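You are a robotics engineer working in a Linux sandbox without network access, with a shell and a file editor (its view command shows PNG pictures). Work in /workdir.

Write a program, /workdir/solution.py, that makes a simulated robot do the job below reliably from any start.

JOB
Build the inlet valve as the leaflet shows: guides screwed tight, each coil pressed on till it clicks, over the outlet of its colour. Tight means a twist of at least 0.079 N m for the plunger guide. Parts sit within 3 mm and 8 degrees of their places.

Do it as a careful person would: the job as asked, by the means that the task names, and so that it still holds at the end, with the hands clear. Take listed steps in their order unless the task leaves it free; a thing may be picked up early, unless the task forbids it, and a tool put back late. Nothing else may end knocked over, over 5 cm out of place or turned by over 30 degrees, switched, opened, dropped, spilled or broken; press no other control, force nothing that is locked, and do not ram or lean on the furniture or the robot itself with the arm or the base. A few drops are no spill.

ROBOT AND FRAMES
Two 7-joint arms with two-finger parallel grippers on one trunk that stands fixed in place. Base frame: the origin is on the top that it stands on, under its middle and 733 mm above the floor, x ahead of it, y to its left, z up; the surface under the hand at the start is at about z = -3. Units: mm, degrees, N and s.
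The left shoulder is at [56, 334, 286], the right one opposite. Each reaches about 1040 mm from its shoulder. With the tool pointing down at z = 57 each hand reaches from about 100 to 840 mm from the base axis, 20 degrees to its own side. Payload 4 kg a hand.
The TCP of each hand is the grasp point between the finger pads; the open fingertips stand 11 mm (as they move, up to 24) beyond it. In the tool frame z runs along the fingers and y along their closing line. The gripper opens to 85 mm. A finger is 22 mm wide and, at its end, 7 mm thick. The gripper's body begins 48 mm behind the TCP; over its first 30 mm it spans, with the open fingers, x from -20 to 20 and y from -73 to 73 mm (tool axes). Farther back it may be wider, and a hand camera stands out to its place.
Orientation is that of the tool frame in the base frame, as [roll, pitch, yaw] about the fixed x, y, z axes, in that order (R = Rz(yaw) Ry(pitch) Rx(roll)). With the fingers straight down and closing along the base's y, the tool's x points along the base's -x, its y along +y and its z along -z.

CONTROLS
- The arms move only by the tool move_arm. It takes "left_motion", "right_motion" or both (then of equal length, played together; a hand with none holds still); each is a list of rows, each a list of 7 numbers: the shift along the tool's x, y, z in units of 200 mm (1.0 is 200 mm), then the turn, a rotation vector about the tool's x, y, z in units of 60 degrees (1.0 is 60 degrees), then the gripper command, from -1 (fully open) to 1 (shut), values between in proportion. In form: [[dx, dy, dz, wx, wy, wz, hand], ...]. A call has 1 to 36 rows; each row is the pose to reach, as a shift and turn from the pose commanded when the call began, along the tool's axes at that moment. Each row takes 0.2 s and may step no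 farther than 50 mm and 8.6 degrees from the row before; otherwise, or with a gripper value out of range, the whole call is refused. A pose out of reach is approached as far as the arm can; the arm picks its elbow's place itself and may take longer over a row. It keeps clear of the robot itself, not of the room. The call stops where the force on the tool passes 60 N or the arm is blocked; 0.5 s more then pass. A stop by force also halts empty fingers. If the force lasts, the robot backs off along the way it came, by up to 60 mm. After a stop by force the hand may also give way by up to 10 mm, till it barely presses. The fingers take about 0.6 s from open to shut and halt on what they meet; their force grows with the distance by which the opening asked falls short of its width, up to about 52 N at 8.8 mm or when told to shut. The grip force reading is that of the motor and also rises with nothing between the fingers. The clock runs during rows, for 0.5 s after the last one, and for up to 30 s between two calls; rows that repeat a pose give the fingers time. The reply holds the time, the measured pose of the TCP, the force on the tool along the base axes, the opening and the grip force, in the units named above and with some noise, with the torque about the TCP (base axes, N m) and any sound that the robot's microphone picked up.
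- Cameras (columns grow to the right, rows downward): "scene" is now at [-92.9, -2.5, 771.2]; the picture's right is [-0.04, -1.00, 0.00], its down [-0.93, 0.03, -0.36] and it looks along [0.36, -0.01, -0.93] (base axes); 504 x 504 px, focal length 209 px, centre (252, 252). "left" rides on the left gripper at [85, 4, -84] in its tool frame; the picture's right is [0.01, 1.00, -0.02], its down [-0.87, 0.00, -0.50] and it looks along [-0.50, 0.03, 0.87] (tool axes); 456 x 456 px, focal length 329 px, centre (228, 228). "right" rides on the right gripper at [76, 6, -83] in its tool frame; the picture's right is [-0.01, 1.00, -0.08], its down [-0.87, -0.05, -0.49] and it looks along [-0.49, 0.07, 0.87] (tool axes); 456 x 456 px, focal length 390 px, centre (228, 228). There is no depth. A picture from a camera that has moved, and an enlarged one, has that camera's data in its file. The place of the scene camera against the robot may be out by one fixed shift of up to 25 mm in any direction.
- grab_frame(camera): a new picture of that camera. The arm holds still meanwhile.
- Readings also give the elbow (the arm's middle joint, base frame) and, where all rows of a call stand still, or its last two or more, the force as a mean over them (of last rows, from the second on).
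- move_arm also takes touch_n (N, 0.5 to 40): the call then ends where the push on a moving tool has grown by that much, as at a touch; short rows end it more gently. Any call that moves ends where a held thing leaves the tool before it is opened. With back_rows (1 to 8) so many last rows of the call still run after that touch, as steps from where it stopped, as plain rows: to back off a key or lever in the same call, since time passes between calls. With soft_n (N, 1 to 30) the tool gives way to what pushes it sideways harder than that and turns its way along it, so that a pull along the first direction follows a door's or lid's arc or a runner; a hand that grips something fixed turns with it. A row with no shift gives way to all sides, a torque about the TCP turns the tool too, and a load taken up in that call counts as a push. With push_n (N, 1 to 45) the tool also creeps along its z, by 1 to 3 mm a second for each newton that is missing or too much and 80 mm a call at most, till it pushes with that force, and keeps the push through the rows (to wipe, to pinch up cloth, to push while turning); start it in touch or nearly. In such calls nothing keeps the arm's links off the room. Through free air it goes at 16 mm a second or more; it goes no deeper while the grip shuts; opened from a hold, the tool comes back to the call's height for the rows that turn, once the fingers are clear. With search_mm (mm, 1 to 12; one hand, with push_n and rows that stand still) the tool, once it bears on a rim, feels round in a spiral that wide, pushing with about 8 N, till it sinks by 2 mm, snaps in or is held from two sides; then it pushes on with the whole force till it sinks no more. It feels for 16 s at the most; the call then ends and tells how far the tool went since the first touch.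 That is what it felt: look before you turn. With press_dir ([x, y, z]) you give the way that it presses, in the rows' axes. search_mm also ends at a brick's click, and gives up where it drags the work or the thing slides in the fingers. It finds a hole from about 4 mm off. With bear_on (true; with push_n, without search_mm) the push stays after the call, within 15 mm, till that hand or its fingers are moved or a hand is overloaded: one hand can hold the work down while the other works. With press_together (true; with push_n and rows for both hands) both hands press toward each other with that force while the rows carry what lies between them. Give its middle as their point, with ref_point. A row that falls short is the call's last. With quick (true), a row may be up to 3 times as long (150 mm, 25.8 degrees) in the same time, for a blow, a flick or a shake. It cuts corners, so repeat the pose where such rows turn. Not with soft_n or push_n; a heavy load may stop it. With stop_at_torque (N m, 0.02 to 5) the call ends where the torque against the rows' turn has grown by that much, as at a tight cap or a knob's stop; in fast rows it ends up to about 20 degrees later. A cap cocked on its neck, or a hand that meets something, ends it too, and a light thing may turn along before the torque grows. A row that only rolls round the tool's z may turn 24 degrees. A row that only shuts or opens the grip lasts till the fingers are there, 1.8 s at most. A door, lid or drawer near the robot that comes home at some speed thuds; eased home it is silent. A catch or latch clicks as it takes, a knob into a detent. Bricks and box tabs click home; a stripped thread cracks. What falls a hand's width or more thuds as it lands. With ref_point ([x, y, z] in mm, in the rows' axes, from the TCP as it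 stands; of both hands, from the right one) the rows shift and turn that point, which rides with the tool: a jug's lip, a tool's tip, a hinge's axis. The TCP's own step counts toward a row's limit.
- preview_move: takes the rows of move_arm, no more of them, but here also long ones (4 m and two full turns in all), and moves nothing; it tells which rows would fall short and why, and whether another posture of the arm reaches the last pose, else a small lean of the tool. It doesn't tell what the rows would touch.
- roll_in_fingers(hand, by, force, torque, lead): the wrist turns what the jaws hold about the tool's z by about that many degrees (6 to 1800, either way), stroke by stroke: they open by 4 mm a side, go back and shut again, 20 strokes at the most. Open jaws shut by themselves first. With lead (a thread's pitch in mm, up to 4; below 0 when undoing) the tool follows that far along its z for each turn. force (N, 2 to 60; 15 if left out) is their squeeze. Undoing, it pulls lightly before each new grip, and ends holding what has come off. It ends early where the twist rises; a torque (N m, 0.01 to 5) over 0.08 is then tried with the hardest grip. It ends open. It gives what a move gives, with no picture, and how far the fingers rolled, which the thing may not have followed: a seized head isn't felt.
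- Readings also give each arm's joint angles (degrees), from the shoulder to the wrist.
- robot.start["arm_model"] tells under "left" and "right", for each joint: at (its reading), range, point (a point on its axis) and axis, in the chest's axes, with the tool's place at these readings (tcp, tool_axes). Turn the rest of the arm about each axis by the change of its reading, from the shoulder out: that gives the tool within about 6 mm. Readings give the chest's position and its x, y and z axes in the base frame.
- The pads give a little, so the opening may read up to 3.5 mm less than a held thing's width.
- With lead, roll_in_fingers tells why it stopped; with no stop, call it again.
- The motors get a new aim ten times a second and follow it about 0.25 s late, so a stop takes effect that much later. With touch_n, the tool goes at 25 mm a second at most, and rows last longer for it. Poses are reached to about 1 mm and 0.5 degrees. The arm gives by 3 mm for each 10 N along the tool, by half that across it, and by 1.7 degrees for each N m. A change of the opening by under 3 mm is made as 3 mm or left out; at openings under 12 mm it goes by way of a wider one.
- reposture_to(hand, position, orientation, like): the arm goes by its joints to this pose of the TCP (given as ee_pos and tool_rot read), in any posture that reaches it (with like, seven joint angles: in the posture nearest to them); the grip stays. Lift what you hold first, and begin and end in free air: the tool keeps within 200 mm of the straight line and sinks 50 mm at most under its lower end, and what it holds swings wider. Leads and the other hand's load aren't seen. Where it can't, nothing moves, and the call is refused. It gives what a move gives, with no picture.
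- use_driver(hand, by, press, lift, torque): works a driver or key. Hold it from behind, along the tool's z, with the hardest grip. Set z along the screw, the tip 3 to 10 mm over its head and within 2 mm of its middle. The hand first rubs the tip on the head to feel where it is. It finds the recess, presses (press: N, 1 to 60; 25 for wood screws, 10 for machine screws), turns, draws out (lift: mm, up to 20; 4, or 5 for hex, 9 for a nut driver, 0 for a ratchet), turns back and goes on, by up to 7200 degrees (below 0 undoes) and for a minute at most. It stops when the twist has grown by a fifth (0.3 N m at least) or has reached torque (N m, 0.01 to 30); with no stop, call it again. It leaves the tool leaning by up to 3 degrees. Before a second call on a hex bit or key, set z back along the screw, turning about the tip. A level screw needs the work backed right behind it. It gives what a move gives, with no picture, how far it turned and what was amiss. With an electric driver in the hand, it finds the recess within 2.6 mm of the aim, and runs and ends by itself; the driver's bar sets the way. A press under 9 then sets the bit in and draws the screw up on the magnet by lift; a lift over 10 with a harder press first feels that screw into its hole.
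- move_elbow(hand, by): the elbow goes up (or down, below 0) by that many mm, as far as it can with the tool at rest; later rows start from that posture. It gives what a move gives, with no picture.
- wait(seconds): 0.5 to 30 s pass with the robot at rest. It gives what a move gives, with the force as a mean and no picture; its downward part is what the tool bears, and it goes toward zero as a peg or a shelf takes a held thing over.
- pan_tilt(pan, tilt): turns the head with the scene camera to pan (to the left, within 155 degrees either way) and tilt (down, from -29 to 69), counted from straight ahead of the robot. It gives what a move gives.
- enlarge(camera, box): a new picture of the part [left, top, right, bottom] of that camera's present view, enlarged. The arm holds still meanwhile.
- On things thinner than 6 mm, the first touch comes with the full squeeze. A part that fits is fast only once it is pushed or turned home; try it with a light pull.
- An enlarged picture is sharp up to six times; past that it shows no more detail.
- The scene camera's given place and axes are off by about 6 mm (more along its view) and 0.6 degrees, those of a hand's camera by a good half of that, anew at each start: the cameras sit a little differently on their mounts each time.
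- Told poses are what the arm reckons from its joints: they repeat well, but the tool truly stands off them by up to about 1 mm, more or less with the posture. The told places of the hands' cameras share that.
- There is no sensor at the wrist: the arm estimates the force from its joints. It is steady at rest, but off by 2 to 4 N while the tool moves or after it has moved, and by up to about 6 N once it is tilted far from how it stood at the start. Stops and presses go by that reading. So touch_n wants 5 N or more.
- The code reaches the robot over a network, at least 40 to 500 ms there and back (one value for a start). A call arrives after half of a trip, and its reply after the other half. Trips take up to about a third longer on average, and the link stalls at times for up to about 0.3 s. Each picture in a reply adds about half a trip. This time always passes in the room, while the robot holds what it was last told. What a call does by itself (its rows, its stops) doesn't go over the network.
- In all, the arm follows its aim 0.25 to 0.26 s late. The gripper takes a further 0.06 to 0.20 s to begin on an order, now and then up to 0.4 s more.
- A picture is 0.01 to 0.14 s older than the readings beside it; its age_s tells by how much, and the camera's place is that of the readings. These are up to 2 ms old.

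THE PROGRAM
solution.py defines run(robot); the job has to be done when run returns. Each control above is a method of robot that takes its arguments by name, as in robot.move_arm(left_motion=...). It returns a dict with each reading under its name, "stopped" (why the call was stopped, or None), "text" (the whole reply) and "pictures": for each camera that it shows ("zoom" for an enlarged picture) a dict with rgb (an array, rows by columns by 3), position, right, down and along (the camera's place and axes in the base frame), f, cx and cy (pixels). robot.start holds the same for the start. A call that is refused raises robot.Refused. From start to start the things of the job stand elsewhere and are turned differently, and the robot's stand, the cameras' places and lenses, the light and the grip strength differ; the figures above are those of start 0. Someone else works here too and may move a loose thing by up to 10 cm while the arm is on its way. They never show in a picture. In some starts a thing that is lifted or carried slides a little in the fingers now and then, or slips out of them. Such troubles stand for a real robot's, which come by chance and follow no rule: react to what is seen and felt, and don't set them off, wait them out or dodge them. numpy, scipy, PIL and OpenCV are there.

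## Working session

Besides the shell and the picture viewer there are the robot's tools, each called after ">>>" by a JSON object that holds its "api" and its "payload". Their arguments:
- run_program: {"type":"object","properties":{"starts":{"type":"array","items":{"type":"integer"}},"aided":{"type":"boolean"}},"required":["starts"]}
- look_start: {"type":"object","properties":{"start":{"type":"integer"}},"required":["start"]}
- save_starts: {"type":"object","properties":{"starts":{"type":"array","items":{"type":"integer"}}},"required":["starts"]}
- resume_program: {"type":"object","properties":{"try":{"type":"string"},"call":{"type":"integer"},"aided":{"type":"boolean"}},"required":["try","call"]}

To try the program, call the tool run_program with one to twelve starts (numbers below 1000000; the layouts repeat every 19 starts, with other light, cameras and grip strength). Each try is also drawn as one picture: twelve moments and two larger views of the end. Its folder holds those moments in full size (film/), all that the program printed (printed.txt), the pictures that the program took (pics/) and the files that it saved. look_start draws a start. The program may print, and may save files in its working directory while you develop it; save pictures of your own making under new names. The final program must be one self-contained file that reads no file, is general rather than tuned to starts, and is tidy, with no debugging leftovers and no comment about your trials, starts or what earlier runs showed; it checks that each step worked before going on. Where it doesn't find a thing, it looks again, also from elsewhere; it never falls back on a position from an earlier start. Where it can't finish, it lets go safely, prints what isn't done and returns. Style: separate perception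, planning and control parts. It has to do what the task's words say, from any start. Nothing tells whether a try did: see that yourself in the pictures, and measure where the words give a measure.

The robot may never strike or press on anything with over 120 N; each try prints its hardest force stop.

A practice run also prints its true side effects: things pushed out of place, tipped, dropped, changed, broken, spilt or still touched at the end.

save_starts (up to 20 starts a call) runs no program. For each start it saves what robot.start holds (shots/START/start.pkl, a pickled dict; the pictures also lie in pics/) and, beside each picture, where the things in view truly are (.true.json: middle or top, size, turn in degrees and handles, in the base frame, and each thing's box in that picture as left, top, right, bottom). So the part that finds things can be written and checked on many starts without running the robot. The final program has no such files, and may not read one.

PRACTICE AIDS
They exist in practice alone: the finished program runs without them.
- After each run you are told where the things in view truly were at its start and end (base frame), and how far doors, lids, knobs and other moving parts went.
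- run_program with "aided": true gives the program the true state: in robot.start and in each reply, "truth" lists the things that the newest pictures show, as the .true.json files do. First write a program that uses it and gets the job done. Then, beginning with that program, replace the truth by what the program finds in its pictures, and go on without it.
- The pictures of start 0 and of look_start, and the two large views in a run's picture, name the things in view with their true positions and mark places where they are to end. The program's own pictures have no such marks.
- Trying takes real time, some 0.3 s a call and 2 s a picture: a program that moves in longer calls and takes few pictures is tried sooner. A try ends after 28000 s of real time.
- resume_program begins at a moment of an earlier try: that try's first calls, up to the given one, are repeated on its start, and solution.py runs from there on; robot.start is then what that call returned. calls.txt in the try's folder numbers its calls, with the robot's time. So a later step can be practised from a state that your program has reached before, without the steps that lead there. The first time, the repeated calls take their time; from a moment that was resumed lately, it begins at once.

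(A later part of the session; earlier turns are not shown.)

```bash
cd /workdir && cat src/f_job.py
```

```text
# ======================================================================== the job


@dataclass(eq=False)
class Step:
    """One part to be fitted, and its place in the valve's frame."""
    kind: Kind
    colour: str
    place: np.ndarray
    name: str


def leaflet_steps(colours):
    """The steps in the leaflet's order, given the colour of each seat's outlet."""
    return [Step(kind, colour if kind is COIL else "plain", seat, f"{kind.name} over the {colour} outlet")
            for kind in (DIAPHRAGM, PLUNGER, GUIDE, COIL) for seat, colour in zip(SEATS, colours)
            ] + [Step(SIEVE, "orange", INLET, "sieve in the inlet")]


class Surveyor:
    """Moves the cameras about to learn where things are."""
    GRID = np.indices((19, 25, 1)).reshape(3, -1).T * 45.0 + (-135.0, -540.0, 0.0)

    def __init__(self, link, arms):
        self.link, self.arms = link, arms
        self.scene_view, self.scene_error = None, ORIGIN
        self.scene = self._find_fixtures()
        self.planner = Planner(self.scene, arms)
        self.driver = Driver(self.planner)

    def _robot(self):
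        return [thing for arm in self.arms for thing in arm.bulk()]

    def _find_fixtures(self):
        for head in (None, (0.0, 65.0), (25.0, 60.0), (-25.0, 60.0)):
            if head:
                self.link.call("pan_tilt", pan=head[0], tilt=head[1])
            view = self.scene_view = View.of(self.link.table_picture())
            view.cover = self._robot() + [(MAST, ORIGIN)]
            valve, _ = find_fixture(view, VALVE, Pose.flat(300, 0, -4, 0), 500.0, range(0, 360, 4))
            valve, share = fit_pose([view], VALVE, valve, (20, 20, 30), (1, 1, 5), **COARSE)
            if share > 0.5:
                rise = (-4.0 - valve.p[2]) * Z
                view.camera, valve = view.camera.shifted(rise), Pose.flat(*(valve.p + rise), valve.yaw)
                view.cover.append((VALVE, valve))
                leaflet, share = find_fixture(view, LEAFLET, valve.nudged((220, 0, 0), (0, 0, 0)), 220.0,
                                              range(-20, 21, 2), LEAFLET_LEAN)
                if share > 0.3:
                    return Scene(valve, leaflet)
        raise Setback("the valve and its leaflet were not found")

    def calibrate(self):
        """Learns the errors of all cameras on the valve. Returns the colours of its outlets."""
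        scene, view, guess = self.scene, self.scene_view, self.scene.valve
        views = [view for arm in self.arms for view in self._calibrate_hand(arm)]
        seen, _ = fit_pose([view], VALVE, guess, (10, 10, 10), (0.1, 0.1, 2), **COARSE)
        correction = scene.valve @ seen.inverse()
        self.scene_error = view.told.inverse() @ correction @ view.camera
        view.camera = view.told @ self.scene_error
        view.cover = self._robot_when(view) + [(VALVE, scene.valve), (MAST, ORIGIN)]
        scene.leaflet, _ = fit_pose([view], LEAFLET, correction @ scene.leaflet, (10, 10, 0), (0, 0, 3), **COARSE)
        view.cover.append((LEAFLET_BULK, scene.leaflet))
        scene.rack, _ = find_fixture(view, RACK, scene.valve, 450.0, range(0, 180, 4))
        self._survey(view)
        return outlet_colours(views, scene.valve)

    def _robot_when(self, view):
        return [thing for arm in self.arms for thing in arm.bulk(arm.parking)]

    def _calibrate_hand(self, arm):
        scene, sightings, valve, level = self.scene, [], self.scene.valve, None
        for height, asides in ((270.0, [0.0]), (190.0, [70.0, -70.0, 0.0]), (105.0, [0.0, 35.0, -35.0])):
            if height < 150.0:
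                level = self._touch_seat(arm, valve) - SEAT_RIM
                arm.camera_error, valve = hand_eye(sightings, valve, level)
            yaws = list(range(0, 360, 120 if sightings else 30))
            for aside in asides:
                options = [Option(valve @ Pose(height * Z, turn(Z, yaw) @ DOWN) @ Pose(aside * Y)) for yaw in yaws]
                plan = self.planner.best(options, [arm])
                if plan is None:
                    continue
                yaws.pop(options.index(plan.option))
                self.driver.go(plan)
                view, = arm.look()
                seen, share = find_near(view, VALVE, valve, 15.0 if sightings else 60.0)
                if share > 0.45:
                    level = level if sightings else seen.p[2]
                    sightings.append((view, seen))
                    arm.camera_error, valve = hand_eye(sightings, valve, level)
            if len(sightings) < len(asides):
                raise Setback(f"the {arm.side} camera did not find the valve")
        if arm is self.arms[0]:
            scene.valve = valve
        arm.bias = scene.valve.p - valve.p
        arm.move(arm.tool.shifted(60.0 * Z))
        for view, _ in sightings:
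            view.camera = view.told.shifted(arm.bias) @ arm.camera_error
        return [view for view, _ in sightings]

    def _touch_seat(self, arm, valve):
        """The height of the middle seat's rim, felt with the fingertips."""
        arm.set_opening(14.0)
        rim = Pose(valve.p + (SEAT_RIM + fingertip(14.0)) * Z, arm.tool.R)
        arm.move(rim.shifted(24.0 * Z))
        if not arm.feel(rim.shifted(-24.0 * Z), step=1.4):
            raise Setback("the valve was not felt where it was seen")
        height = arm.tool.p[2] - fingertip(14.0)
        arm.move(arm.tool.shifted(35.0 * Z))
        arm.set_opening(WIDE_OPEN)
        return height

    def survey(self):
        """Looks over the whole table with the arms out of the way."""
        for arm in self.arms:
            self.driver.park(arm)
        view = View.of(self.link.table_picture())
        view.camera = view.told @ self.scene_error
        self._survey(view)

    def _survey(self, view):
        scene = self.scene
        view.cover = self._robot_when(view) + scene.tall_things()
        finder = PartFinder(view, scene, WORK_LOW, WORK_HIGH, 1.2)
        grid = self.GRID + scene.table * Z
        grid = grid[np.all([model.distance(at.to_local(grid + 5.0 * Z)) > 3.0 for model, at in scene.things()], axis=0)]
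        scene.hints, scene.unseen = [scene.rack.p], grid
        scene.bare = grid[finder.shows(grid, 35.0, bare=True) & (norm(grid - scene.valve.p) < 350.0)]
        scene.take_in(finder)

    def inspect(self, arm, point):
        """Updates the scene around a point from where the hand is. Returns the views."""
        views = arm.look(self.scene.tall_things() + self._robot_seen_by(arm), point, 36.0)
        self.scene.take_in(PartFinder(views[0], self.scene, point[:2] - 130.0, point[:2] + 130.0, 1.5))
        for view in views:
            view.cover += [(BOARD, self.scene.valve), (RACK, self.scene.rack)]
        return views

    def _robot_seen_by(self, arm):
        return self.planner.other(arm).bulk() + [(arm.chain.pedestal, ORIGIN)]

    def approach(self, point, distance, unlike=()):
        """Brings an empty hand's camera to where it sees a point. Returns that arm, or None where none can."""
        blocking = self.scene.tall_things() + [(arm.chain.pedestal, ORIGIN) for arm in self.arms]
        plan = self.planner.best(viewpoints(point, distance, blocking, unlike), self.arms, least=10.0)
        if plan is None:
            return None
        self.driver.go(plan)
        plan.arm.open_wide()
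        return plan.arm

    def search(self, step):
        """Looks for a step's part: over the whole table, then with a hand's camera wherever it may be hidden."""
        scene = self.scene
        if not scene.wanted(step):
            self.survey()
        spots = list(scene.hints)
        while not scene.wanted(step):
            if not spots and not len(scene.unseen):
                raise Missing(f"no {step.kind.name} was found")
            if not spots:
                nearest = norm(scene.unseen - scene.valve.p).argmin()
                spots, scene.unseen = [scene.unseen[nearest]], np.delete(scene.unseen, nearest, axis=0)
            spot = spots.pop(0)
            with suppress(Setback):
                if arm := self.approach(spot, 280.0):
                    self.inspect(arm, spot)

    def examine(self, step, arm=None):
        """Looks at a step's place, first with the given arm, and notes what it finds there.

        Returns the height of the part's foot where it sits straight in its place, or else None.
        """
        scene, kind, views = self.scene, step.kind, []
        scene.note_fitted(step, None)
        home = scene.valve @ Pose(step.place + kind.home * Z)
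        pose, share = home, 0.0
        while share < 0.5 and len(views) < 3:
            arm = arm if arm and not views else self.approach(home.advanced(kind.length).p, 190.0, views)
            if arm is None:
                break
            middle = home.to_world(kind.shell.middle)
            views.append(arm.look([(scene.manifold, scene.valve)], middle, kind.model.radius + 14.0)[-1])
            pose, share = refine_seated(views, kind, home)
        scene.loose = [part for part in scene.loose if norm(part.middle - pose.to_world(kind.shell.middle)) > 12.0]
        if share < 0.42:
            return None
        height = scene.valve.to_local(pose.p)[2]
        askew = pose.turn_to(home) if kind.terminals else angle_between(pose.axis, Z)
        if height > kind.stop + 2.0 or askew > 7.0:
            scene.loose.append(Part(kind, step.colour, pose, 0.0, 2.0))
            return None
        scene.note_fitted(step, height)
        return height


class Builder:
    """Fetches the parts and fits them."""
    TRIES = 12

    def __init__(self, surveyor, steps):
        self.surveyor, self.link, self.arms = surveyor, surveyor.link, surveyor.arms
        self.scene, self.planner, self.driver = surveyor.scene, surveyor.planner, surveyor.driver
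        self.steps, self.done, self.fast = steps, set(), set()

    def build(self):
        """Works through the steps in their order. Returns those that could not be done."""
        setbacks = Counter()
        while (left := [step for step in self.steps if step not in self.done]) and setbacks[left[0]] < self.TRIES:
            try:
                if not self._clear_up(left[0]):
                    self._do(left[0])
            except Setback as setback:
                print(f"{left[0].name}: {setback}")
                setbacks[left[0]] += self.TRIES // 2 if isinstance(setback, Missing) else 1
        with suppress(Setback):
            self._empty_hands()
        for arm in 2 * self.arms:
            with suppress(Setback):
                self.driver.park(arm)
        return left

    def _do(self, step):
        arm = None
        if step not in self.scene.fitted:
            arm = self._fetch(step)
            self._insert(arm, step)
        if step.kind in (GUIDE, COIL) and step not in self.fast:
            arm = self._tighten(step, arm) if step.kind is GUIDE else self._press_on(step)
        self._empty_hands()
        height = self.surveyor.examine(step, arm)
        if height is None or height > step.kind.home + 2.0:
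            self.fast.discard(step)
            raise Setback("the part does not sit as it should")
        self.done.add(step)

    def _empty_hands(self):
        """Gets both hands into free air, with nothing in them."""
        for arm in sorted(self.arms, key=lambda arm: arm.held is not None):
            arm.withdraw()
            if arm.held:
                self._put_down(arm)

    def _clear_up(self, step):
        """Deals with what a setback has left behind. Tells whether a part had fallen."""
        self._empty_hands()
        falls = [arm.lost_at for arm in self.arms if arm.lost_at is not None]
        if not falls:
            return False
        self.scene.mistaken.clear()
        self.surveyor.survey()
        uppermost = {tuple(other.place): other for other in self.steps if other in self.done}
        for other in [*uppermost.values(), step]:
            near = norm((self.scene.valve.to_world(other.place) - falls[0])[:2]) < 60.0
            if near and other not in self.fast and self.surveyor.examine(other) is None:
                self.done.discard(other)
        for arm in self.arms:
            arm.lost_at = None
        return True

    # ---- fetching

    def _fetch(self, step):
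        """Returns an arm that holds the step's part by its top."""
        for _ in range(3):
            arm = self._pick(step)
            if arm.held.part.tilt and abs(arm.held.grip.axis[1]) < 0.5:
                arm = self._hand_over(arm)
            if self._plan_insertion(arm, step):
                return arm
            self._put_down(arm)
        raise Setback("no grip on the part lets the hand reach the valve")

    def _pick(self, step):
        plan, part = None, None
        for _ in range(8):
            if part is None:
                self.surveyor.search(step)
                part, plan = self._choose(step)
            if plan:
                self.driver.go(plan)
                plan.arm.open_wide()
            arm = plan.arm if plan else self.surveyor.approach(part.middle, 230.0)
            part = self._look_closely(arm, step, part) if arm else part
            plan = part and self.planner.best(grasps(part), self.arms, but=part)
            if plan is None:
                self.scene.dismiss(part)
                part = None
            elif plan.arm is arm and arm.tool.turn_to(plan.option.tool) < 50.0 and norm(
                    arm.tool.p - plan.option.waiting.p) < 45.0:
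                self._grip(plan, part)
                self.scene.loose.remove(part)
                arm.move(arm.tool.shifted(12.0 * Z), 5.0)
                arm.withdraw()
                return arm
        raise Setback(f"no {step.kind.name} could be gripped")

    def _choose(self, step):
        """The wanted part that is surest, and a plan to take it if there is one."""
        parts = sorted(self.scene.wanted(step), key=lambda part: -part.score)
        plans = ((part, self.planner.best(grasps(part), self.arms, but=part)) for part in parts)
        return next((pair for pair in plans if pair[1]), (parts[0], None))

    def _look_closely(self, arm, step, expected):
        """The wanted part that lies nearest to where one was expected, with its exact pose; None if there is none."""
        views = self.surveyor.inspect(arm, expected.middle)
        part = min(self.scene.wanted(step), key=lambda p: norm(p.middle - expected.middle), default=None)
        if part is None or norm(part.middle - expected.middle) > 150.0:
            return None
        part.pose, share = refine_resting(views, part)
        if share < 0.5:
            self.scene.dismiss(part)
            return None
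        return part

    def _grip(self, plan, part):
        arm, option = plan.arm, plan.option
        self.driver.go(plan)
        arm.set_opening(option.opening)
        arm.move(option.tool.advanced(-35.0))
        if arm.feel(option.tool.advanced(-5.0), 8.0, 3.0) or (
                arm.feel(option.tool, 8.0) and norm(arm.tool.p - option.tool.p) > 2.0):
            self.planner.failed.append(plan)
            raise Setback(f"the fingers met something beside the {part.kind.name}")
        arm.take(part, option.closed)

    def _look_at_load(self, arm, cover=()):
        """Measures how the part lies in the fingers. Returns the views."""
        kind = arm.held.part.kind
        views = arm.look(cover, arm.load.to_world(kind.shell.middle), kind.model.radius + 10.0)
        pose, share = refine_held(views, kind, arm.load, arm.tool)
        if share > 0.4:
            arm.held.grip = arm.tool.inverse() @ pose
        return views

    def _hand_over(self, giver):
        """Passes a part that was not standing upright to the other hand, which takes it by its top."""
        taker, kind = self.planner.other(giver), giver.held.part.kind

        def taking(pose, q=None):
            return self.planner.best(end_grasps(kind, pose, leans=(0,)), [taker], beside=giver.bulk(q))

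        def needed(plan):
            if plan is None:
                raise Setback("the hands cannot meet")
            return plan

        shown = self.planner.plans(presentations(giver.held, np.sign(taker.chain.base[1])), [giver], least=20.0)
        showing = needed(next((plan for plan in islice(shown, 30)
                               if taking(plan.option.tool @ giver.held.grip, self.planner.arrival(plan))), None))
        self.driver.go(showing)
        giver.move(showing.option.tool)
        own_view = self._look_at_load(giver)[-1]
        self.driver.go(needed(taking(giver.load)))
        taker.open_wide()
        part = replace(giver.held.part, pose=giver.load, tilt=0.0)
        views = [own_view, taker.look(giver.bulk(), part.middle, 36.0)[-1]]
        part.pose, _ = fit_pose(views, kind.model, part.pose, (2, 2, 2), (2, 2, 2), reaches=(3, 2, 1.2, 0.7, 0.5))
        self._grip(needed(taking(part.pose)), part)
        giver.let_go()
        giver.withdraw()
        self.driver.park(giver)
        return taker

    def _put_down(self, arm):
        """Sets the held part down on a bare spot, on the face that it rested on."""
        part = arm.held.part
        rest = part.kind.resting(0, 0, 0, 0) if part.tilt == 0 else Pose(ORIGIN.p, part.pose.R)
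        rest = rest.shifted(-(rest.to_world(part.kind.model.corners)[:, 2].min()) * Z)
        room = self.planner.gaps(self.scene.bare[:, None] + 10.0 * Z, 0.0, self.scene.things())
        spots = sorted(self.scene.bare[room >= self.planner.FAR], key=lambda spot: norm(spot - (340.0, 0.0, 0.0)))
        targets = [Pose.flat(*spot, yaw) @ rest for spot in spots[:12] for yaw in range(0, 360, 30)]
        plan = self.planner.best(placings(arm.held, targets, STAND_OFF), [arm])
        if plan is None:
            raise Setback("there is no spot to put the part down")
        self.driver.go(plan)
        arm.move(plan.option.tool.shifted(14.0 * Z))
        arm.feel(plan.option.tool.shifted(-4.0 * Z), step=0.7)
        self.scene.loose.append(replace(part, pose=plan.option.tool @ arm.held.grip, score=2.0))
        arm.let_go()
        arm.withdraw()

    # ---- fitting

    def _plan_insertion(self, arm, step):
        if angle_between(arm.held.grip.axis, -Z) > 20.0:
            return None
        spins = (0,) if step.kind.terminals else range(0, 360, 15)
        targets = [self.scene.valve @ Pose(step.place + step.kind.home * Z, turn(Z, spin)) for spin in spins]
        return self.planner.best(placings(arm.held, targets, step.kind.entry - step.kind.home + 55.0), [arm])

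    def _insert(self, arm, step):
        """Lowers the held part into its place and lets go of it."""
        kind, valve, clicks = step.kind, self.scene.valve, self.link.clicks
        self.driver.go(self._plan_insertion(arm, step))

        def tool_for(height):
            spin = valve.yaw if kind.terminals else arm.load.yaw
            return Pose.flat(*valve.to_world(step.place + height * Z), spin) @ arm.held.grip.inverse()

        def is_down():
            return valve.to_local(arm.load.p)[2] < kind.stop + 1.5

        for _ in range(3):
            arm.move(tool_for(kind.entry + 14.0), 25.0)
            valve = self._look_at_valve(arm)
            if angle_between(arm.held.grip.axis, -Z) > 25.0:
                raise Setback(f"the {kind.name} has turned in the fingers")
            for rise in (5.0, 2.0):
                arm.feel(tool_for(kind.entry + rise), step=2.0)
            arm.feel(tool_for(kind.stop - 2.0))
            if not is_down():
                arm.press(8.0, search_mm=3.0)
            self._look_at_load(arm, [(self.scene.manifold, valve)])
            if is_down():
                break
        else:
            raise Setback("the part does not go into its place")
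        for force in (25.0, 45.0) if kind is COIL else ():
            arm.press(force)
            if self.link.clicks > clicks:
                self.fast.add(step)
                break
        arm.let_go()
        self.scene.note_fitted(step, kind.stop)

    def _look_at_valve(self, arm):
        """The valve's pose as the hand sees it, along with how the part lies in the fingers."""
        view = self._look_at_load(arm)[0]
        view.cover.append((arm.held.part.kind.model, arm.load))
        valve, share = fit_pose([view], self.scene.assembly, self.scene.valve, (1.0, 1.0, 0.01), (0.01, 0.01, 0.01),
                                spacing=1.2)
        return valve if share > 0.4 else self.scene.valve

    def _come_over(self, step, tips, spins, opening):
        """Brings an empty hand over a fitted part, to lower its fingertips to a height. Returns the plan."""
        self._empty_hands()
        at = step.place + (tips + fingertip(opening)) * Z
        options = [Option(self.scene.valve @ Pose(at, turn(Z, spin) @ DOWN), 0.0, 70.0 * Z, opening, opening)
                   for spin in spins]
        plan = self.planner.best(options, self.arms)
        if plan is None:
            raise Setback(f"no hand can reach the {step.kind.name}")
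        self.driver.go(plan)
        plan.arm.set_opening(opening)
        return plan

    def _tighten(self, step, arm):
        """Screws a guide down until the twist is well over what counts as tight. Returns the arm that did it."""
        tips = GUIDE.stop + GUIDE.hold
        arm = arm or self._come_over(step, tips, range(0, 360, 30), GUIDE.width + 8.0).arm
        around = self.scene.valve.to_world(step.place + (tips + fingertip(GUIDE.width)) * Z)
        arm.feel(Pose(around, swing(arm.tool.axis, -Z) @ arm.tool.R), 8.0, 3.0)
        if not any(arm.screw(1080, 2.0 * TIGHT) for _ in range(2)):
            self._loosen(step)
            raise Setback("the guide does not take its thread")
        self.fast.add(step)
        return arm

    def _press_on(self, step):
        """Presses on a coil's top with the fingertips until it clicks. Returns the arm that did it."""
        clicks = self.link.clicks
        plan = self._come_over(step, COIL.stop + COIL.length + 4.0, (0, 180), GUIDE.width + 3.0)
        plan.arm.move(plan.option.tool, 15.0)
        plan.arm.feel(plan.option.tool.shifted(-8.0 * Z))
        plan.arm.lean_on(17.0)
        if self.link.clicks == clicks:
            self._loosen(step)
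            raise Setback("the coil did not click")
        self.fast.add(step)
        return plan.arm

    def _loosen(self, step):
        """Counts a part that sits in the valve as a loose one, to be taken out and fitted anew."""
        self.scene.note_fitted(step, None)
        pose = self.scene.valve @ Pose(step.place + step.kind.stop * Z)
        self.scene.loose.append(Part(step.kind, step.colour, pose, 0.0, 2.0))


def run(robot):
    link = Link(robot)
    arms = [Arm(link, side) for side in SIDES]
    try:
        for arm in arms:
            tuck_away(arm)
        surveyor = Surveyor(link, arms)
        steps = leaflet_steps(surveyor.calibrate())
    except Setback as setback:
        print(f"Not done: the whole valve ({setback}).")
        return
    left = Builder(surveyor, steps).build()
    print("Not done: " + ", ".join(step.name for step in left) + "." if left else "The valve is built.")
```

```bash
cd /workdir && cat dev/debug.py dev/build.py dev/env.py; ls runs/025_start3 | head -30; cat runs/025_start3/log.txt | cut -c1-200 | head -70
```

```text
import pickle,time,traceback,sys
np.set_printoptions(suppress=True,precision=2,linewidth=200)
_D=dict(n=0,link=None,t0=time.time(),calls=0)
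_LOG=open('log.txt','w',buffering=1)
def log(*a):
    print('[%d %.0fs/%.0f]'%(_D['calls'],_D['link'].readings['time_s'] if _D['link'] else 0,time.time()-_D['t0']),*a,file=_LOG)
def _draw(view,items,k=1,sp=3):
    im=cv2.resize((255*(np.clip(view.rgb,0,255)/255)**.8).astype(np.uint8),None,fx=k,fy=k,interpolation=cv2.INTER_CUBIC if k>1 else cv2.INTER_AREA)[...,::-1].copy()
    for m,pose in items:
        _,px,_=view.outline(m,pose,max(0.8,sp/k/view.pixels_per_mm(pose.p)))
        for u,v in (px+.5)*k-.5: cv2.circle(im,(int(round(u*8)),int(round(v*8))),5,(0,255,0),-1,cv2.LINE_AA,3)
    return im
def _pk(v):
    return dict(rgb=cv2.imencode('.jpg',v.rgb.astype(np.uint8),[1,97,cv2.IMWRITE_JPEG_SAMPLING_FACTOR,cv2.IMWRITE_JPEG_SAMPLING_FACTOR_444])[1].ravel(),cam=(v.camera.p,v.camera.R),told=(v.told.p,v.told.R),f=v.f,centre=v.centre,
                cover=[(_name(m),p.p,p.R) for m,p in v.cover])
def _name(m):
    for k in KINDS:
        if m is k.model: return k.name
    for n in ('VALVE','BOARD','RACK','MAST','LEAFLET_BULK','MANIFOLD'):
        if m is globals()[n]: return n
    if len(m.shapes) in (9,13) and isinstance(m.shapes[0],Box) and m.shapes[0].low[0]==-11: return ('hand',round(2*m.shapes[0].low[1]),len(m.shapes)==13)
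    return 'manifold' if m.shapes[0] is MANIFOLD.shapes[0] else 'other'
def _save(tag,views,items,**data):
    _D['n']+=1; name='d%03d_%s'%(_D['n'],tag)
    cv2.imwrite(name+'.jpg',np.hstack([_draw(v,items) for v in views]))
    pickle.dump(dict(views=[_pk(v) for v in views],items=[(_name(m),p.p,p.R) for m,p in items],**data),open(name+'.pkl','wb')); return name
def _wrap(owner,name,after):
    f=globals()[name] if owner is None else getattr(owner,name)
    def g(*a,**k):
        r=f(*a,**k); after(r,*a,**k); return r
    if owner is None: globals()[name]=g
    else: setattr(owner,name,g)
def _diff(a,b,R=np.eye(3)): return 'd',R.T@(a.p-b.p),'rot',R.T@to_rotvec(a.R@b.R.T)
_call=Link.call
def _call2(self,control,**k):
    _D['link']=self; _D['calls']+=1
    if _D['calls']>1300: raise TimeoutError
    try: r=_call(self,control,**k)
    except Setback as e: log('REFUSED',e); raise
    side=k.get('hand') or ('left' if 'left_motion' in k else 'right')
    if control=='preview_move':
        if 'every row is in reach' not in r: log('preview',r['text'][:300].replace('\n',' | '))
    elif control not in('grab_frame','enlarge'):
        ex={a:b for a,b in r.items() if not a.startswith(('left_','right_','chest','head ','head,','stopped','stops so')) and 'allow a turn' not in a and a not in('text','pictures','time_s','truth','arm_model')}
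        st=r['stopped']; st='touch' if st and 'changed by as much' in st else st
        if st or ex or 'push_n' in k or _D.get('verbose'): log(' ',control,side[0],{a:b for a,b in k.items() if a in('push_n','search_mm')} or '',r.get(side+'_ee_pos'),'F',r.get(side+'_wrist_force'),'o',r.get(side+'_opening'),st or '',ex or '',list(r.get('pictures') or ''))
    return r
Link.call=_call2
_wrap(None,'find_near',lambda r,view,model,pose,reach:log('near %.2f'%r[1],*_diff(r[0],pose),_save('near',[view],[(model,r[0])])))
_wrap(Surveyor,'_touch_seat',lambda r,self,arm,valve:(log('touch level',r-SEAT_RIM,'was',valve.p[2]),pickle.dump(r,open('touch_%s.pkl'%arm.side,'wb'))))
_wrap(Surveyor,'_calibrate_hand',lambda r,self,arm:log('CAL',arm.side,arm.camera_error.p,to_rotvec(arm.camera_error.R),'valve',self.scene.valve.p,self.scene.valve.yaw,'bias',arm.bias))
_wrap(Surveyor,'calibrate',lambda r,self:log('colours',r,'scene error',self.scene_error.p,to_rotvec(self.scene_error.R),'rack',self.scene.rack.p,'leaflet',self.scene.leaflet.p))
def _pp(p): return '%s%s%s(%d,%d)%.2f'%(p.kind.name[0],p.colour[0] if p.kind is COIL else '','/%d'%p.tilt if p.tilt else '',*p.middle[:2],p.score)
def _parts(r,self):
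    _D['n']+=1; name='d%03d_find'%_D['n']; im=_draw(self.flat,[(p.kind.model,p.pose) for p in r]); im[~self.known]//=2; im[self.odd,2]=255; cv2.imwrite(name+'.jpg',im)
    s=self.scene; pickle.dump(dict(views=[_pk(self.view)],fix=[(a.p,a.R) for a in (s.valve,s.leaflet,s.rack)],fitted=[(k.kind.name,k.place) for k in s.fitted]),open(name+'.pkl','wb'))
    log('found',' '.join(_pp(p) for p in r),name)
_wrap(PartFinder,'parts',_parts)
_wrap(None,'refine_resting',lambda r,views,part:log('rest %s %.2f'%(part.kind.name,r[1]),*_diff(r[0],part.pose),_save('rest',views,[(part.kind.model,r[0])],guess=(part.pose.p,part.pose.R),tilt=part.tilt)))
_wrap(None,'refine_held',lambda r,views,kind,pose,tool:log('held %s %.2f'%(kind.name,r[1]),*_diff(r[0],pose,tool.R),_save('held',views,[(kind.model,r[0])],guess=(pose.p,pose.R),tool=(tool.p,tool.R))))
_wrap(Builder,'_look_at_valve',lambda r,self,arm:log('valve',*_diff(r,self.scene.valve,arm.tool.R)))
_wrap(None,'refine_seated',lambda r,views,kind,home:log('seat %s %.2f'%(kind.name,r[1]),*_diff(r[0],home),_save('seat',views,[(kind.model,r[0])],guess=(home.p,home.R))))
_lg=Arm.let_go
def _lg2(self):
    if self.held and 'B' in _D: log('let go at',_D['B'].scene.valve.to_local(self.load.p))
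    _lg(self)
Arm.let_go=_lg2
_wrap(Arm,'take',lambda r,self,part,width:log('took',self.side,part.kind.name,'o',self.opening,'gf',self._reading('grip_force'),'grip',self.held.grip.p-fingertip(width)*Z))
_go=Driver.go
def _go2(self,plan):
    o=plan.option; log('go',plan.arm.side,o.tool.p.round(),'tilt %.0f yaw %.0f'%(angle_between(o.tool.axis,-Z),wrap(o.tool.yaw+180)),'cost %.1f/%.1f'%(o.cost,plan.cost),'open',o.opening,'q',plan.joints.round().astype(int)); _go(self,plan)
    d=np.abs(plan.arm.joints-plan.joints).max()
    if d>45: log('   posture differs',plan.arm.joints.round().astype(int))
Driver.go=_go2
_wrap(Planner,'route',lambda r,self,arm,goal:log('   route',arm.side,None if r is None else len(r)))
_do=Builder._do
def _do2(self,step):
    _D['B']=self; log('=====',step.name); return _do(self,step)
Builder._do=_do2
def print(*a,file=None):
    import builtins
    if file is None: log('!!!!!',*a)
    builtins.print(*a,file=file)
_run=run
def run(robot):
    try: _run(robot)
    except TimeoutError: print('dev limit')
    finally: log('END',traceback.format_exc() if sys.exc_info()[0] else ''); print('real %.0f s'%(time.time()-_D['t0']))
"""build.py [final | extra files...]: concatenates src into solution.py"""
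import sys
names=('a_head','b_shapes','b2_kit','c_core','c2_find','d_kin','d2_plan','e_ctrl','f_job')
s=''.join(open(f'/workdir/src/{n}.py').read() for n in names)
if sys.argv[1:]!=['final']:
    for f in ['debug']+sys.argv[1:]: s+='\n\n'+open(f'/workdir/dev/{f}.py').read()
compile(s,'solution.py','exec'); open('/workdir/solution.py','w').write(s); print(s.count('\n'),'lines')
import os
for _f in ('a_head','b_shapes','b2_kit','c_core','c2_find','d_kin','d2_plan','e_ctrl','f_job'):
    _p=f'/workdir/src/{_f}.py'
    if os.path.exists(_p): exec(compile(open(_p).read(),_p,'exec'))
import pickle,time,glob,sys,json
np.set_printoptions(suppress=True,precision=2,linewidth=200)
def draw(view,items,k=1,gamma=0.8,sp=3):
    im=cv2.resize((255*(np.clip(view.rgb,0,255)/255)**gamma).astype(np.uint8),None,fx=k,fy=k,interpolation=cv2.INTER_CUBIC if k>1 else cv2.INTER_AREA)[...,::-1].copy()
    for m,pose in items:
        _,px,_=view.outline(m,pose,max(0.8,sp/k/view.pixels_per_mm(pose.p)))
        for u,v in (px+.5)*k-.5:
            if abs(u)<5000 and abs(v)<5000: cv2.circle(im,(int(round(u*8)),int(round(v*8))),5,(0,255,0),-1,cv2.LINE_AA,3)
    return im
def sheet(ims,cols,out='/workdir/dev/m.png'):
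    h=max(i.shape[0] for i in ims); w=max(i.shape[1] for i in ims)
    ims=[cv2.copyMakeBorder(i,0,h-i.shape[0],0,w-i.shape[1],0) for i in ims]
    while len(ims)%cols: ims.append(ims[0]*0)
    cv2.imwrite(out,np.vstack([np.hstack(ims[i:i+cols]) for i in range(0,len(ims),cols)]))
def label(im,t,at=(4,16)): cv2.putText(im,str(t),at,0,.55,(0,255,255),1); return im
def mosaic(n):
    m=pickle.load(open(f'/workdir/data/m{n}.pkl','rb')); v=View.of(m); v.m=m
    v.table=float(np.mean([t['foot_top_z'][0] for t in m['truth'] if 'coil' in t['name']])); return v
def fake_start(m): return {'arm_model':m['arm_model'],'chest position':[-0.1,-0.1,285.9],'chest axes':np.eye(3).tolist()}
def robot_cover(m):
    out=[(MAST,ORIGIN)]
    for s,y in zip(SIDES,(1,-1)):
        K=Kinematics(fake_start(m),s); sws=np.array([0,15,-15,30,-30,45,-45]*2); n=len(sws)
        q,ok=K.solve(np.tile([80,y*660,380.],(n,1)),np.tile(turn(Z,-90*y)@DOWN,(n,1,1)),sws)
        out.append((K.bulk(q[ok][0]),ORIGIN))
    return out
def tmid(t):
    c=np.array(t['centre'],float)
    if 'coil' in t['name']: c[:2]-=3*turn(Z,t['yaw']+90)[:2,0]
    return c
def tkind(t): return ([k for k in KINDS if t["name"].endswith(k.name)]+[None])[0]
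def named(n):
    if isinstance(n,tuple): return hand_model(n[1],n[2])
    for k in KINDS:
        if k.name==n: return k.model
    return globals().get(n) or (MANIFOLD if n=='manifold' else None)
def load(f):
    d=pickle.load(open(f if f.endswith('pkl') else f+'.pkl','rb')); vs=[]
    for v in d['views']:
        rgb=v['rgb'] if np.ndim(v['rgb'])==3 else cv2.imdecode(v['rgb'],1)
        w=View(rgb,Pose(*v['cam']),v['f'],v['centre'],[(named(n),Pose(p,R)) for n,p,R in v['cover'] if named(n)]); w.told=Pose(*v['told']); vs.append(w)
    d['views']=vs
    if 'items' in d: d['items']=[(named(n),Pose(p,R)) for n,p,R in d['items']]
    for k in ('guess','tool'):
        if k in d: d[k]=Pose(*d[k])
    return d
calls.txt
d001_near.jpg
d001_near.pkl
d002_near.jpg
d002_near.pkl
d003_near.jpg
d003_near.pkl
d004_near.jpg
d004_near.pkl
d005_near.jpg
d005_near.pkl
d006_near.jpg
d006_near.pkl
d007_near.jpg
d007_near.pkl
d008_near.jpg
d008_near.pkl
d009_near.jpg
d009_near.pkl
d010_near.jpg
d010_near.pkl
d011_near.jpg
d011_near.pkl
d012_near.jpg
d012_near.pkl
d013_near.jpg
d013_near.pkl
d014_near.jpg
d014_near.pkl
d015_find.jpg
[23 22s/25] go left [205. -58. 266.] tilt 0 yaw -15 cost 0.0/1.1 open 85.0 q [ 69  17   0  94   0  69 126]
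[23 22s/26]    route left 2
[28 40s/33] near 0.91 d [-11.89  -7.6   -1.53] rot [-0.13 -0.06 -0.9 ] d001_near
[28 40s/33] go left [126. -46. 184.] tilt 0 yaw 74 cost 0.0/0.7 open 85.0 q [ 80  18   0 109   0  53  26]
[31 44s/35] near 0.84 d [-0.6   1.44 -0.46] rot [-0.05  0.09  0.04] d002_near
[31 44s/35] go left [ 142. -114.  184.] tilt 0 yaw -46 cost 0.0/0.8 open 85.0 q [ 79  26   0  96   0  57 147]
[34 48s/37] near 0.82 d [ 0.14  0.01 -0.47] rot [-0.11 -0.05 -0.01] d003_near
[34 48s/37] go left [192. -65. 184.] tilt 0 yaw -166 cost 0.0/1.5 open 85.0 q [ 71  22   0 103   0  55 -85]
[35 50s/38]    route left 1
[39 63s/44] near 0.84 d [0.27 0.06 0.04] rot [-0.13 -0.16  0.02] d004_near
[42 71s/47]   move_arm l  [192.2, -65.7, 71.3] F [-0.7, 0.5, 2.4] o 14.4 touch  []
[44 74s/48] touch level -3.9804314527996567 was -5.527259638614793
[44 74s/48] go left [192. -65. 101.] tilt 0 yaw -166 cost 0.0/0.0 open 85.0 q [ 71  30   0 109   0  41 -85]
[47 75s/49] near 0.83 d [ 0.1  -0.03 -0.01] rot [-0.05 -0.03  0.02] d005_near
[47 75s/49] go left [159. -55. 101.] tilt 0 yaw 74 cost 0.0/0.8 open 85.0 q [ 75  29   0 113   0  39  30]
[50 79s/52] near 0.79 d [ 0.48  0.5  -0.02] rot [ 0.03 -0.06  0.01] d006_near
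[50 79s/52] go left [167. -89. 101.] tilt 0 yaw -46 cost 0.0/1.0 open 85.0 q [ 75  32   0 106   0  42 151]
[51 81s/52]    route left 1
[55 90s/57] near 0.87 d [ 0.43 -0.11 -0.37] rot [-0.07 -0.12  0.04] d007_near
[56 92s/57] CAL left [ 0.16 -0.88 -2.59] [-0.08  0.07  0.04] valve [192.4  -64.91  -3.98] -45.90717737677773 bias [0. 0. 0.]
[56 92s/57] go right [192. -65. 266.] tilt 0 yaw 44 cost 0.0/1.0 open 85.0 q [ -8  19 -88 112  20  69 136]
[57 93s/58]    route left 3
[60 104s/62]    route right 3
[66 112s/66] near 0.80 d [ 4.59 -1.34 -2.48] rot [ 0.02 -0.31  0.08] d008_near
[66 112s/66] go right [128. -47. 184.] tilt 0 yaw 74 cost 0.0/0.6 open 85.0 q [ 19  23 -73 123  27  54 146]
[69 114s/68] near 0.75 d [ 0.51  2.33 -0.56] rot [ 0.2  -0.04 -0.01] d009_near
[69 114s/68] go right [174.   3. 184.] tilt 0 yaw -166 cost 0.0/1.3 open 85.0 q [ 71  15   0 114   0  51 -57]
[70 116s/69]    route right 2
[75 129s/74] near 0.76 d [0.86 0.67 0.08] rot [ 0.09  0.01 -0.01] d010_near
[75 129s/74] go right [192. -64. 184.] tilt 0 yaw -46 cost 0.0/0.9 open 85.0 q [ 63   8   0 123   0  48  71]
[78 133s/77] near 0.79 d [ 0.25 -0.1  -0.23] rot [ 0.03 -0.18  0.  ] d011_near
[81 141s/80]   move_arm r  [191.5, -64.7, 71.2] F [0.5, 1.0, 0.8] o 14.1 touch  []
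[83 143s/81] touch level -4.080431452799651 was -6.459425023450377
[83 143s/81] go right [192. -64. 101.] tilt 0 yaw -46 cost 0.0/0.8 open 85.0 q [ 63  19   0 131   0  30  71]
[86 144s/82] near 0.79 d [ 0.3  -0.24 -0.37] rot [ 0.04 -0.12 -0.01] d012_near
[86 144s/82] go right [158. -55. 101.] tilt 0 yaw 74 cost 0.0/1.6 open 85.0 q [ 30  30 -54 130  40  39 141]
[89 149s/84] near 0.73 d [0.17 0.15 0.07] rot [ 0.12 -0.12  0.03] d013_near
[89 149s/84] go right [183. -30. 101.] tilt 0 yaw -166 cost 0.0/1.4 open 85.0 q [ 67  22   0 126   0  32 -53]
[90 150s/85]    route right 1
[94 164s/91] near 0.73 d [-0.01 -0.02 -0.35] rot [0.06 0.09 0.03] d014_near
[95 166s/92] CAL right [ 4.33  0.44 -3.17] [0.27 0.12 0.18] valve [192.4  -64.91  -3.98] -45.90717737677773 bias [ 0.67 -0.64  0.1 ]
[95 166s/103] found p(328,67)1.04 p(360,98)1.02 p(393,130)0.99 cg(198,-239)0.89 cb(66,-224)0.95 g/103(325,-65)0.87 g/103(406,-37)0.89 g/103(133,13)0.84 s(436,196)0.99 cr(-94,-38)0.57 d(521,166)1.04 d(
[95 166s/103] colours ('red', 'blue', 'green') scene error [  1.13   7.04 -27.53] [0.48 0.69 0.64] rack [361.18  98.66  -3.98] leaflet [ 285.44 -290.37   -1.32]
[96 176s/107] ===== diaphragm over the red outlet
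[96 176s/107] go right [236. 103.  28.] tilt 0 yaw -150 cost 0.0/0.2 open 25.4 q [ 68  32   0  97   0  51 -38]
[100 178s/110] found p(329,67)0.93 p(361,98)0.86 g/103(136,12)0.83 d(236,103)1.09 d016_find
[100 178s/111] rest diaphragm 0.80 d [-0.09 -0.07  0.  ] rot [ 0.03  0.   -0.  ] d017_rest
[100 178s/111] go right [236. 103.  28.] tilt 0 yaw -150 cost 0.0/0.0 open 25.4 q [ 68  32   0  97   0  51 -38]
[107 189s/116] let go at [-90.07 148.26   0.  ]
[108 190s/116] !!!!! diaphragm over the red outlet: the grip on the diaphragm failed
[109 192s/117] ===== diaphragm over the red outlet
[109 192s/117] go right [236. 103.  28.] tilt 0 yaw -150 cost 0.0/0.0 open 25.4 q [ 68  32   0  97   0  51 -38]
[114 195s/121] found p(329,67)0.94 g/103(135,12)0.85 d(235,103)1.09 d018_find
[114 195s/121] rest diaphragm 0.87 d [ 0.09 -0.02  0.01] rot [ 0.08  0.08 -0.  ] d019_rest
[114 195s/121] go right [236. 103.  28.] tilt 0 yaw -150 cost 0.0/0.0 open 25.4 q [ 68  32   0  97   0  51 -38]
[121 206s/126] let go at [-90.75 148.35   0.01]
[122 207s/127] !!!!! diaphragm over the red outlet: the grip on the diaphragm failed
[123 209s/128] ===== diaphragm over the red outlet
[123 209s/128] go right [236. 103.  28.] tilt 0 yaw -150 cost 0.0/0.0 open 25.4 q [ 68  32   0  97   0  51 -38]
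[128 211s/131] found p(361,98)0.98 p(329,67)0.89 p(314,63)0.87 g/103(135,12)0.83 d(235,104)1.08 d020_find
[128 211s/132] rest diaphragm 0.81 d [-0.1  -0.38  0.01] rot [ 0.01  0.18 -0.  ] d021_rest
[128 211s/132] go right [236. 104.  28.] tilt 0 yaw -150 cost 0.0/0.0 open 25.4 q [ 68  32   0  97   0  52 -37]
[135 223s/137] let go at [-90.84 148.54   0.01]
[136 224s/137] !!!!! diaphragm over the red outlet: the grip on the diaphragm failed
[137 226s/138] ===== diaphragm over the red outlet
[137 226s/138] go right [236. 104.  28.] tilt 0 yaw -150 cost 0.0/0.0 open 25.4 q [ 68  32   0  97   0  52 -37]
[142 228s/141] found p(329,67)0.96 p(361,98)0.88 p(314,63)0.85 g/103(135,11)0.85 d(235,102)1.09 d022_find
[142 228s/142] rest diaphragm 0.87 d [0.38 0.37 0.01] rot [ 0.07  0.16 -0.  ] d023_rest
[142 228s/142] go right [236. 103.  28.] tilt 0 yaw -150 cost 0.0/0.0 open 25.4 q [ 68  32   0  97   0  51 -37]
[149 240s/147] let go at [-90.61 148.29   0.01]
```

```bash
cd /workdir && sed -n 100,110p runs/025_start3/calls.txt | cut -c1-400; for s in 0 1 2; do echo; grep -h "took" runs/025_start$s/log.txt | cut -c1-150; done
```

```text
100 177.9 s enlarge
101 180.2 s preview_move
102 181.0 s move_arm
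103 182.5 s move_arm
104 183.5 s move_arm
105 186.2 s move_arm
106 188.0 s move_arm
107 189.0 s move_arm
108 190.1 s move_arm
109 191.8 s move_arm
110 192.3 s preview_move

[104 179s/111] took right diaphragm o 10.0 gf 13.8 grip [ 0.11 -0.64  7.68]
[132 209s/133] took right diaphragm o 8.8 gf 26.4 grip [-0.26  0.37  7.69]
[161 251s/162] took right diaphragm o 9.6 gf 15.5 grip [ 0.23 -0.06  7.57]
[189 283s/183] took right diaphragm o 9.2 gf 15.6 grip [-0.03 -0.05  8.27]
[221 328s/212] took left plunger o 6.0 gf 22.8 grip [ 0.24  0.12 15.47]
[251 362s/236] took left plunger o 6.0 gf 50.6 grip [ 0.2   0.57 15.81]
[280 401s/271] took left plunger o 6.0 gf 21.2 grip [-0.56  0.05 15.25]
[319 445s/307] took left plunger o 6.0 gf 50.4 grip [-0.58 -0.15 14.83]
[348 478s/333] took left plunger o 6.4 gf 22.5 grip [-0.45  0.31 15.63]
[376 512s/358] took left guide o 26.8 gf 41.0 grip [-7.14 -0.31 -9.24]
[399 549s/394] took right guide o 14.0 gf 46.1 grip [-0.16  0.26 26.83]
[431 651s/476] took right guide o 26.8 gf 41.8 grip [ 7.53  0.33 -9.42]
[452 676s/502] took left guide o 14.0 gf 45.5 grip [ 0.12  0.38 26.06]
[484 786s/596] took left guide o 26.8 gf 41.4 grip [ 5.89 -0.31 -8.15]
[505 814s/621] took right guide o 14.4 gf 37.5 grip [-0.22 -0.02 25.96]
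[543 935s/702] took left coil o 30.0 gf 45.3 grip [-0.37  0.72  9.61]
[575 974s/732] took left coil o 30.0 gf 45.9 grip [ 0.42 -0.03 10.75]
[608 1018s/764] took left coil o 30.0 gf 45.6 grip [-0.5   0.02 10.44]
[851 1374s/1017] took left sieve o 24.8 gf 26.1 grip [-4.58 -0.22 12.76]

[164 244s/158] took right diaphragm o 8.4 gf 8.1 grip [-0.58 -0.27  8.78]
[192 276s/181] took right diaphragm o 8.4 gf 7.9 grip [0.16 0.34 7.39]
[220 304s/200] took right diaphragm o 8.4 gf 7.4 grip [ 0.11 -0.24  7.98]
[248 338s/228] took right plunger o 6.4 gf 40.7 grip [-0.45  0.01 14.8 ]
[276 366s/249] took right plunger o 6.4 gf 40.8 grip [ 0.31 -0.28 15.3 ]
[305 414s/290] took right plunger o 6.4 gf 41.9 grip [ 0.65 -0.04 14.64]
[333 442s/312] took right plunger o 6.0 gf 41.4 grip [-0.35  0.11 15.14]
[361 475s/338] took right guide o 47.6 gf 36.7 grip [ -2.11  22.99 -11.91]
[381 505s/358] took right guide o 26.8 gf 42.2 grip [-7.2  -0.31 -9.4 ]
[401 528s/383] took left guide o 14.0 gf 31.5 grip [ 0.17  0.09 26.72]
[433 637s/470] took left guide o 26.8 gf 34.4 grip [-6.92 -0.49 -8.62]
[456 668s/502] took right guide o 14.0 gf 32.1 grip [-0.31  0.18 25.77]
[533 828s/641] took left guide o 28.0 gf 41.9 grip [-7.5  -0.53 -5.15]
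[553 851s/663] took right guide o 14.0 gf 30.1 grip [-0.07 -0.09 26.02]
[585 950s/729] took right coil o 30.0 gf 35.7 grip [-0.11 -0.2  10.71]
[624 1009s/766] took left coil o 30.0 gf 37.5 grip [-0.29 -0.12 10.29]
[657 1050s/800] took left coil o 30.0 gf 38.5 grip [ 0.45  0.5  10.41]
[727 1138s/864] took right sieve o 24.8 gf 35.6 grip [ 4.23  0.49 12.19]
[747 1170s/885] took right sieve o 24.8 gf 33.0 grip [-0.4  -0.53 13.11]

[132 192s/120] took right diaphragm o 8.4 gf 13.0 grip [0.87 0.   7.97]
[192 263s/163] took left diaphragm o 8.4 gf 15.6 grip [-0.31  0.09  7.88]
[264 378s/267] took left diaphragm o 12.8 gf 9.9 grip [ 6.    0.27 -5.63]
[286 405s/291] took right diaphragm o 8.4 gf 17.3 grip [-0.4  -0.08  8.05]
[333 496s/376] took left diaphragm o 8.4 gf 16.6 grip [-9.56  1.14  5.43]
[367 543s/409] took left diaphragm o 8.8 gf 14.7 grip [-0.05  0.1   7.58]
[401 590s/442] took right plunger o 6.0 gf 69.6 grip [-0.41 -0.02 15.19]
[429 617s/465] took right plunger o 6.0 gf 78.2 grip [-0.   -0.33 15.1 ]
[458 660s/504] took right plunger o 6.0 gf 78.5 grip [-0.22  0.1  14.73]
[498 700s/542] took right plunger o 6.0 gf 78.3 grip [ 0.14 -0.61 15.86]
[546 740s/578] took right plunger o 6.0 gf 78.0 grip [-0.12 -0.54 15.06]
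```

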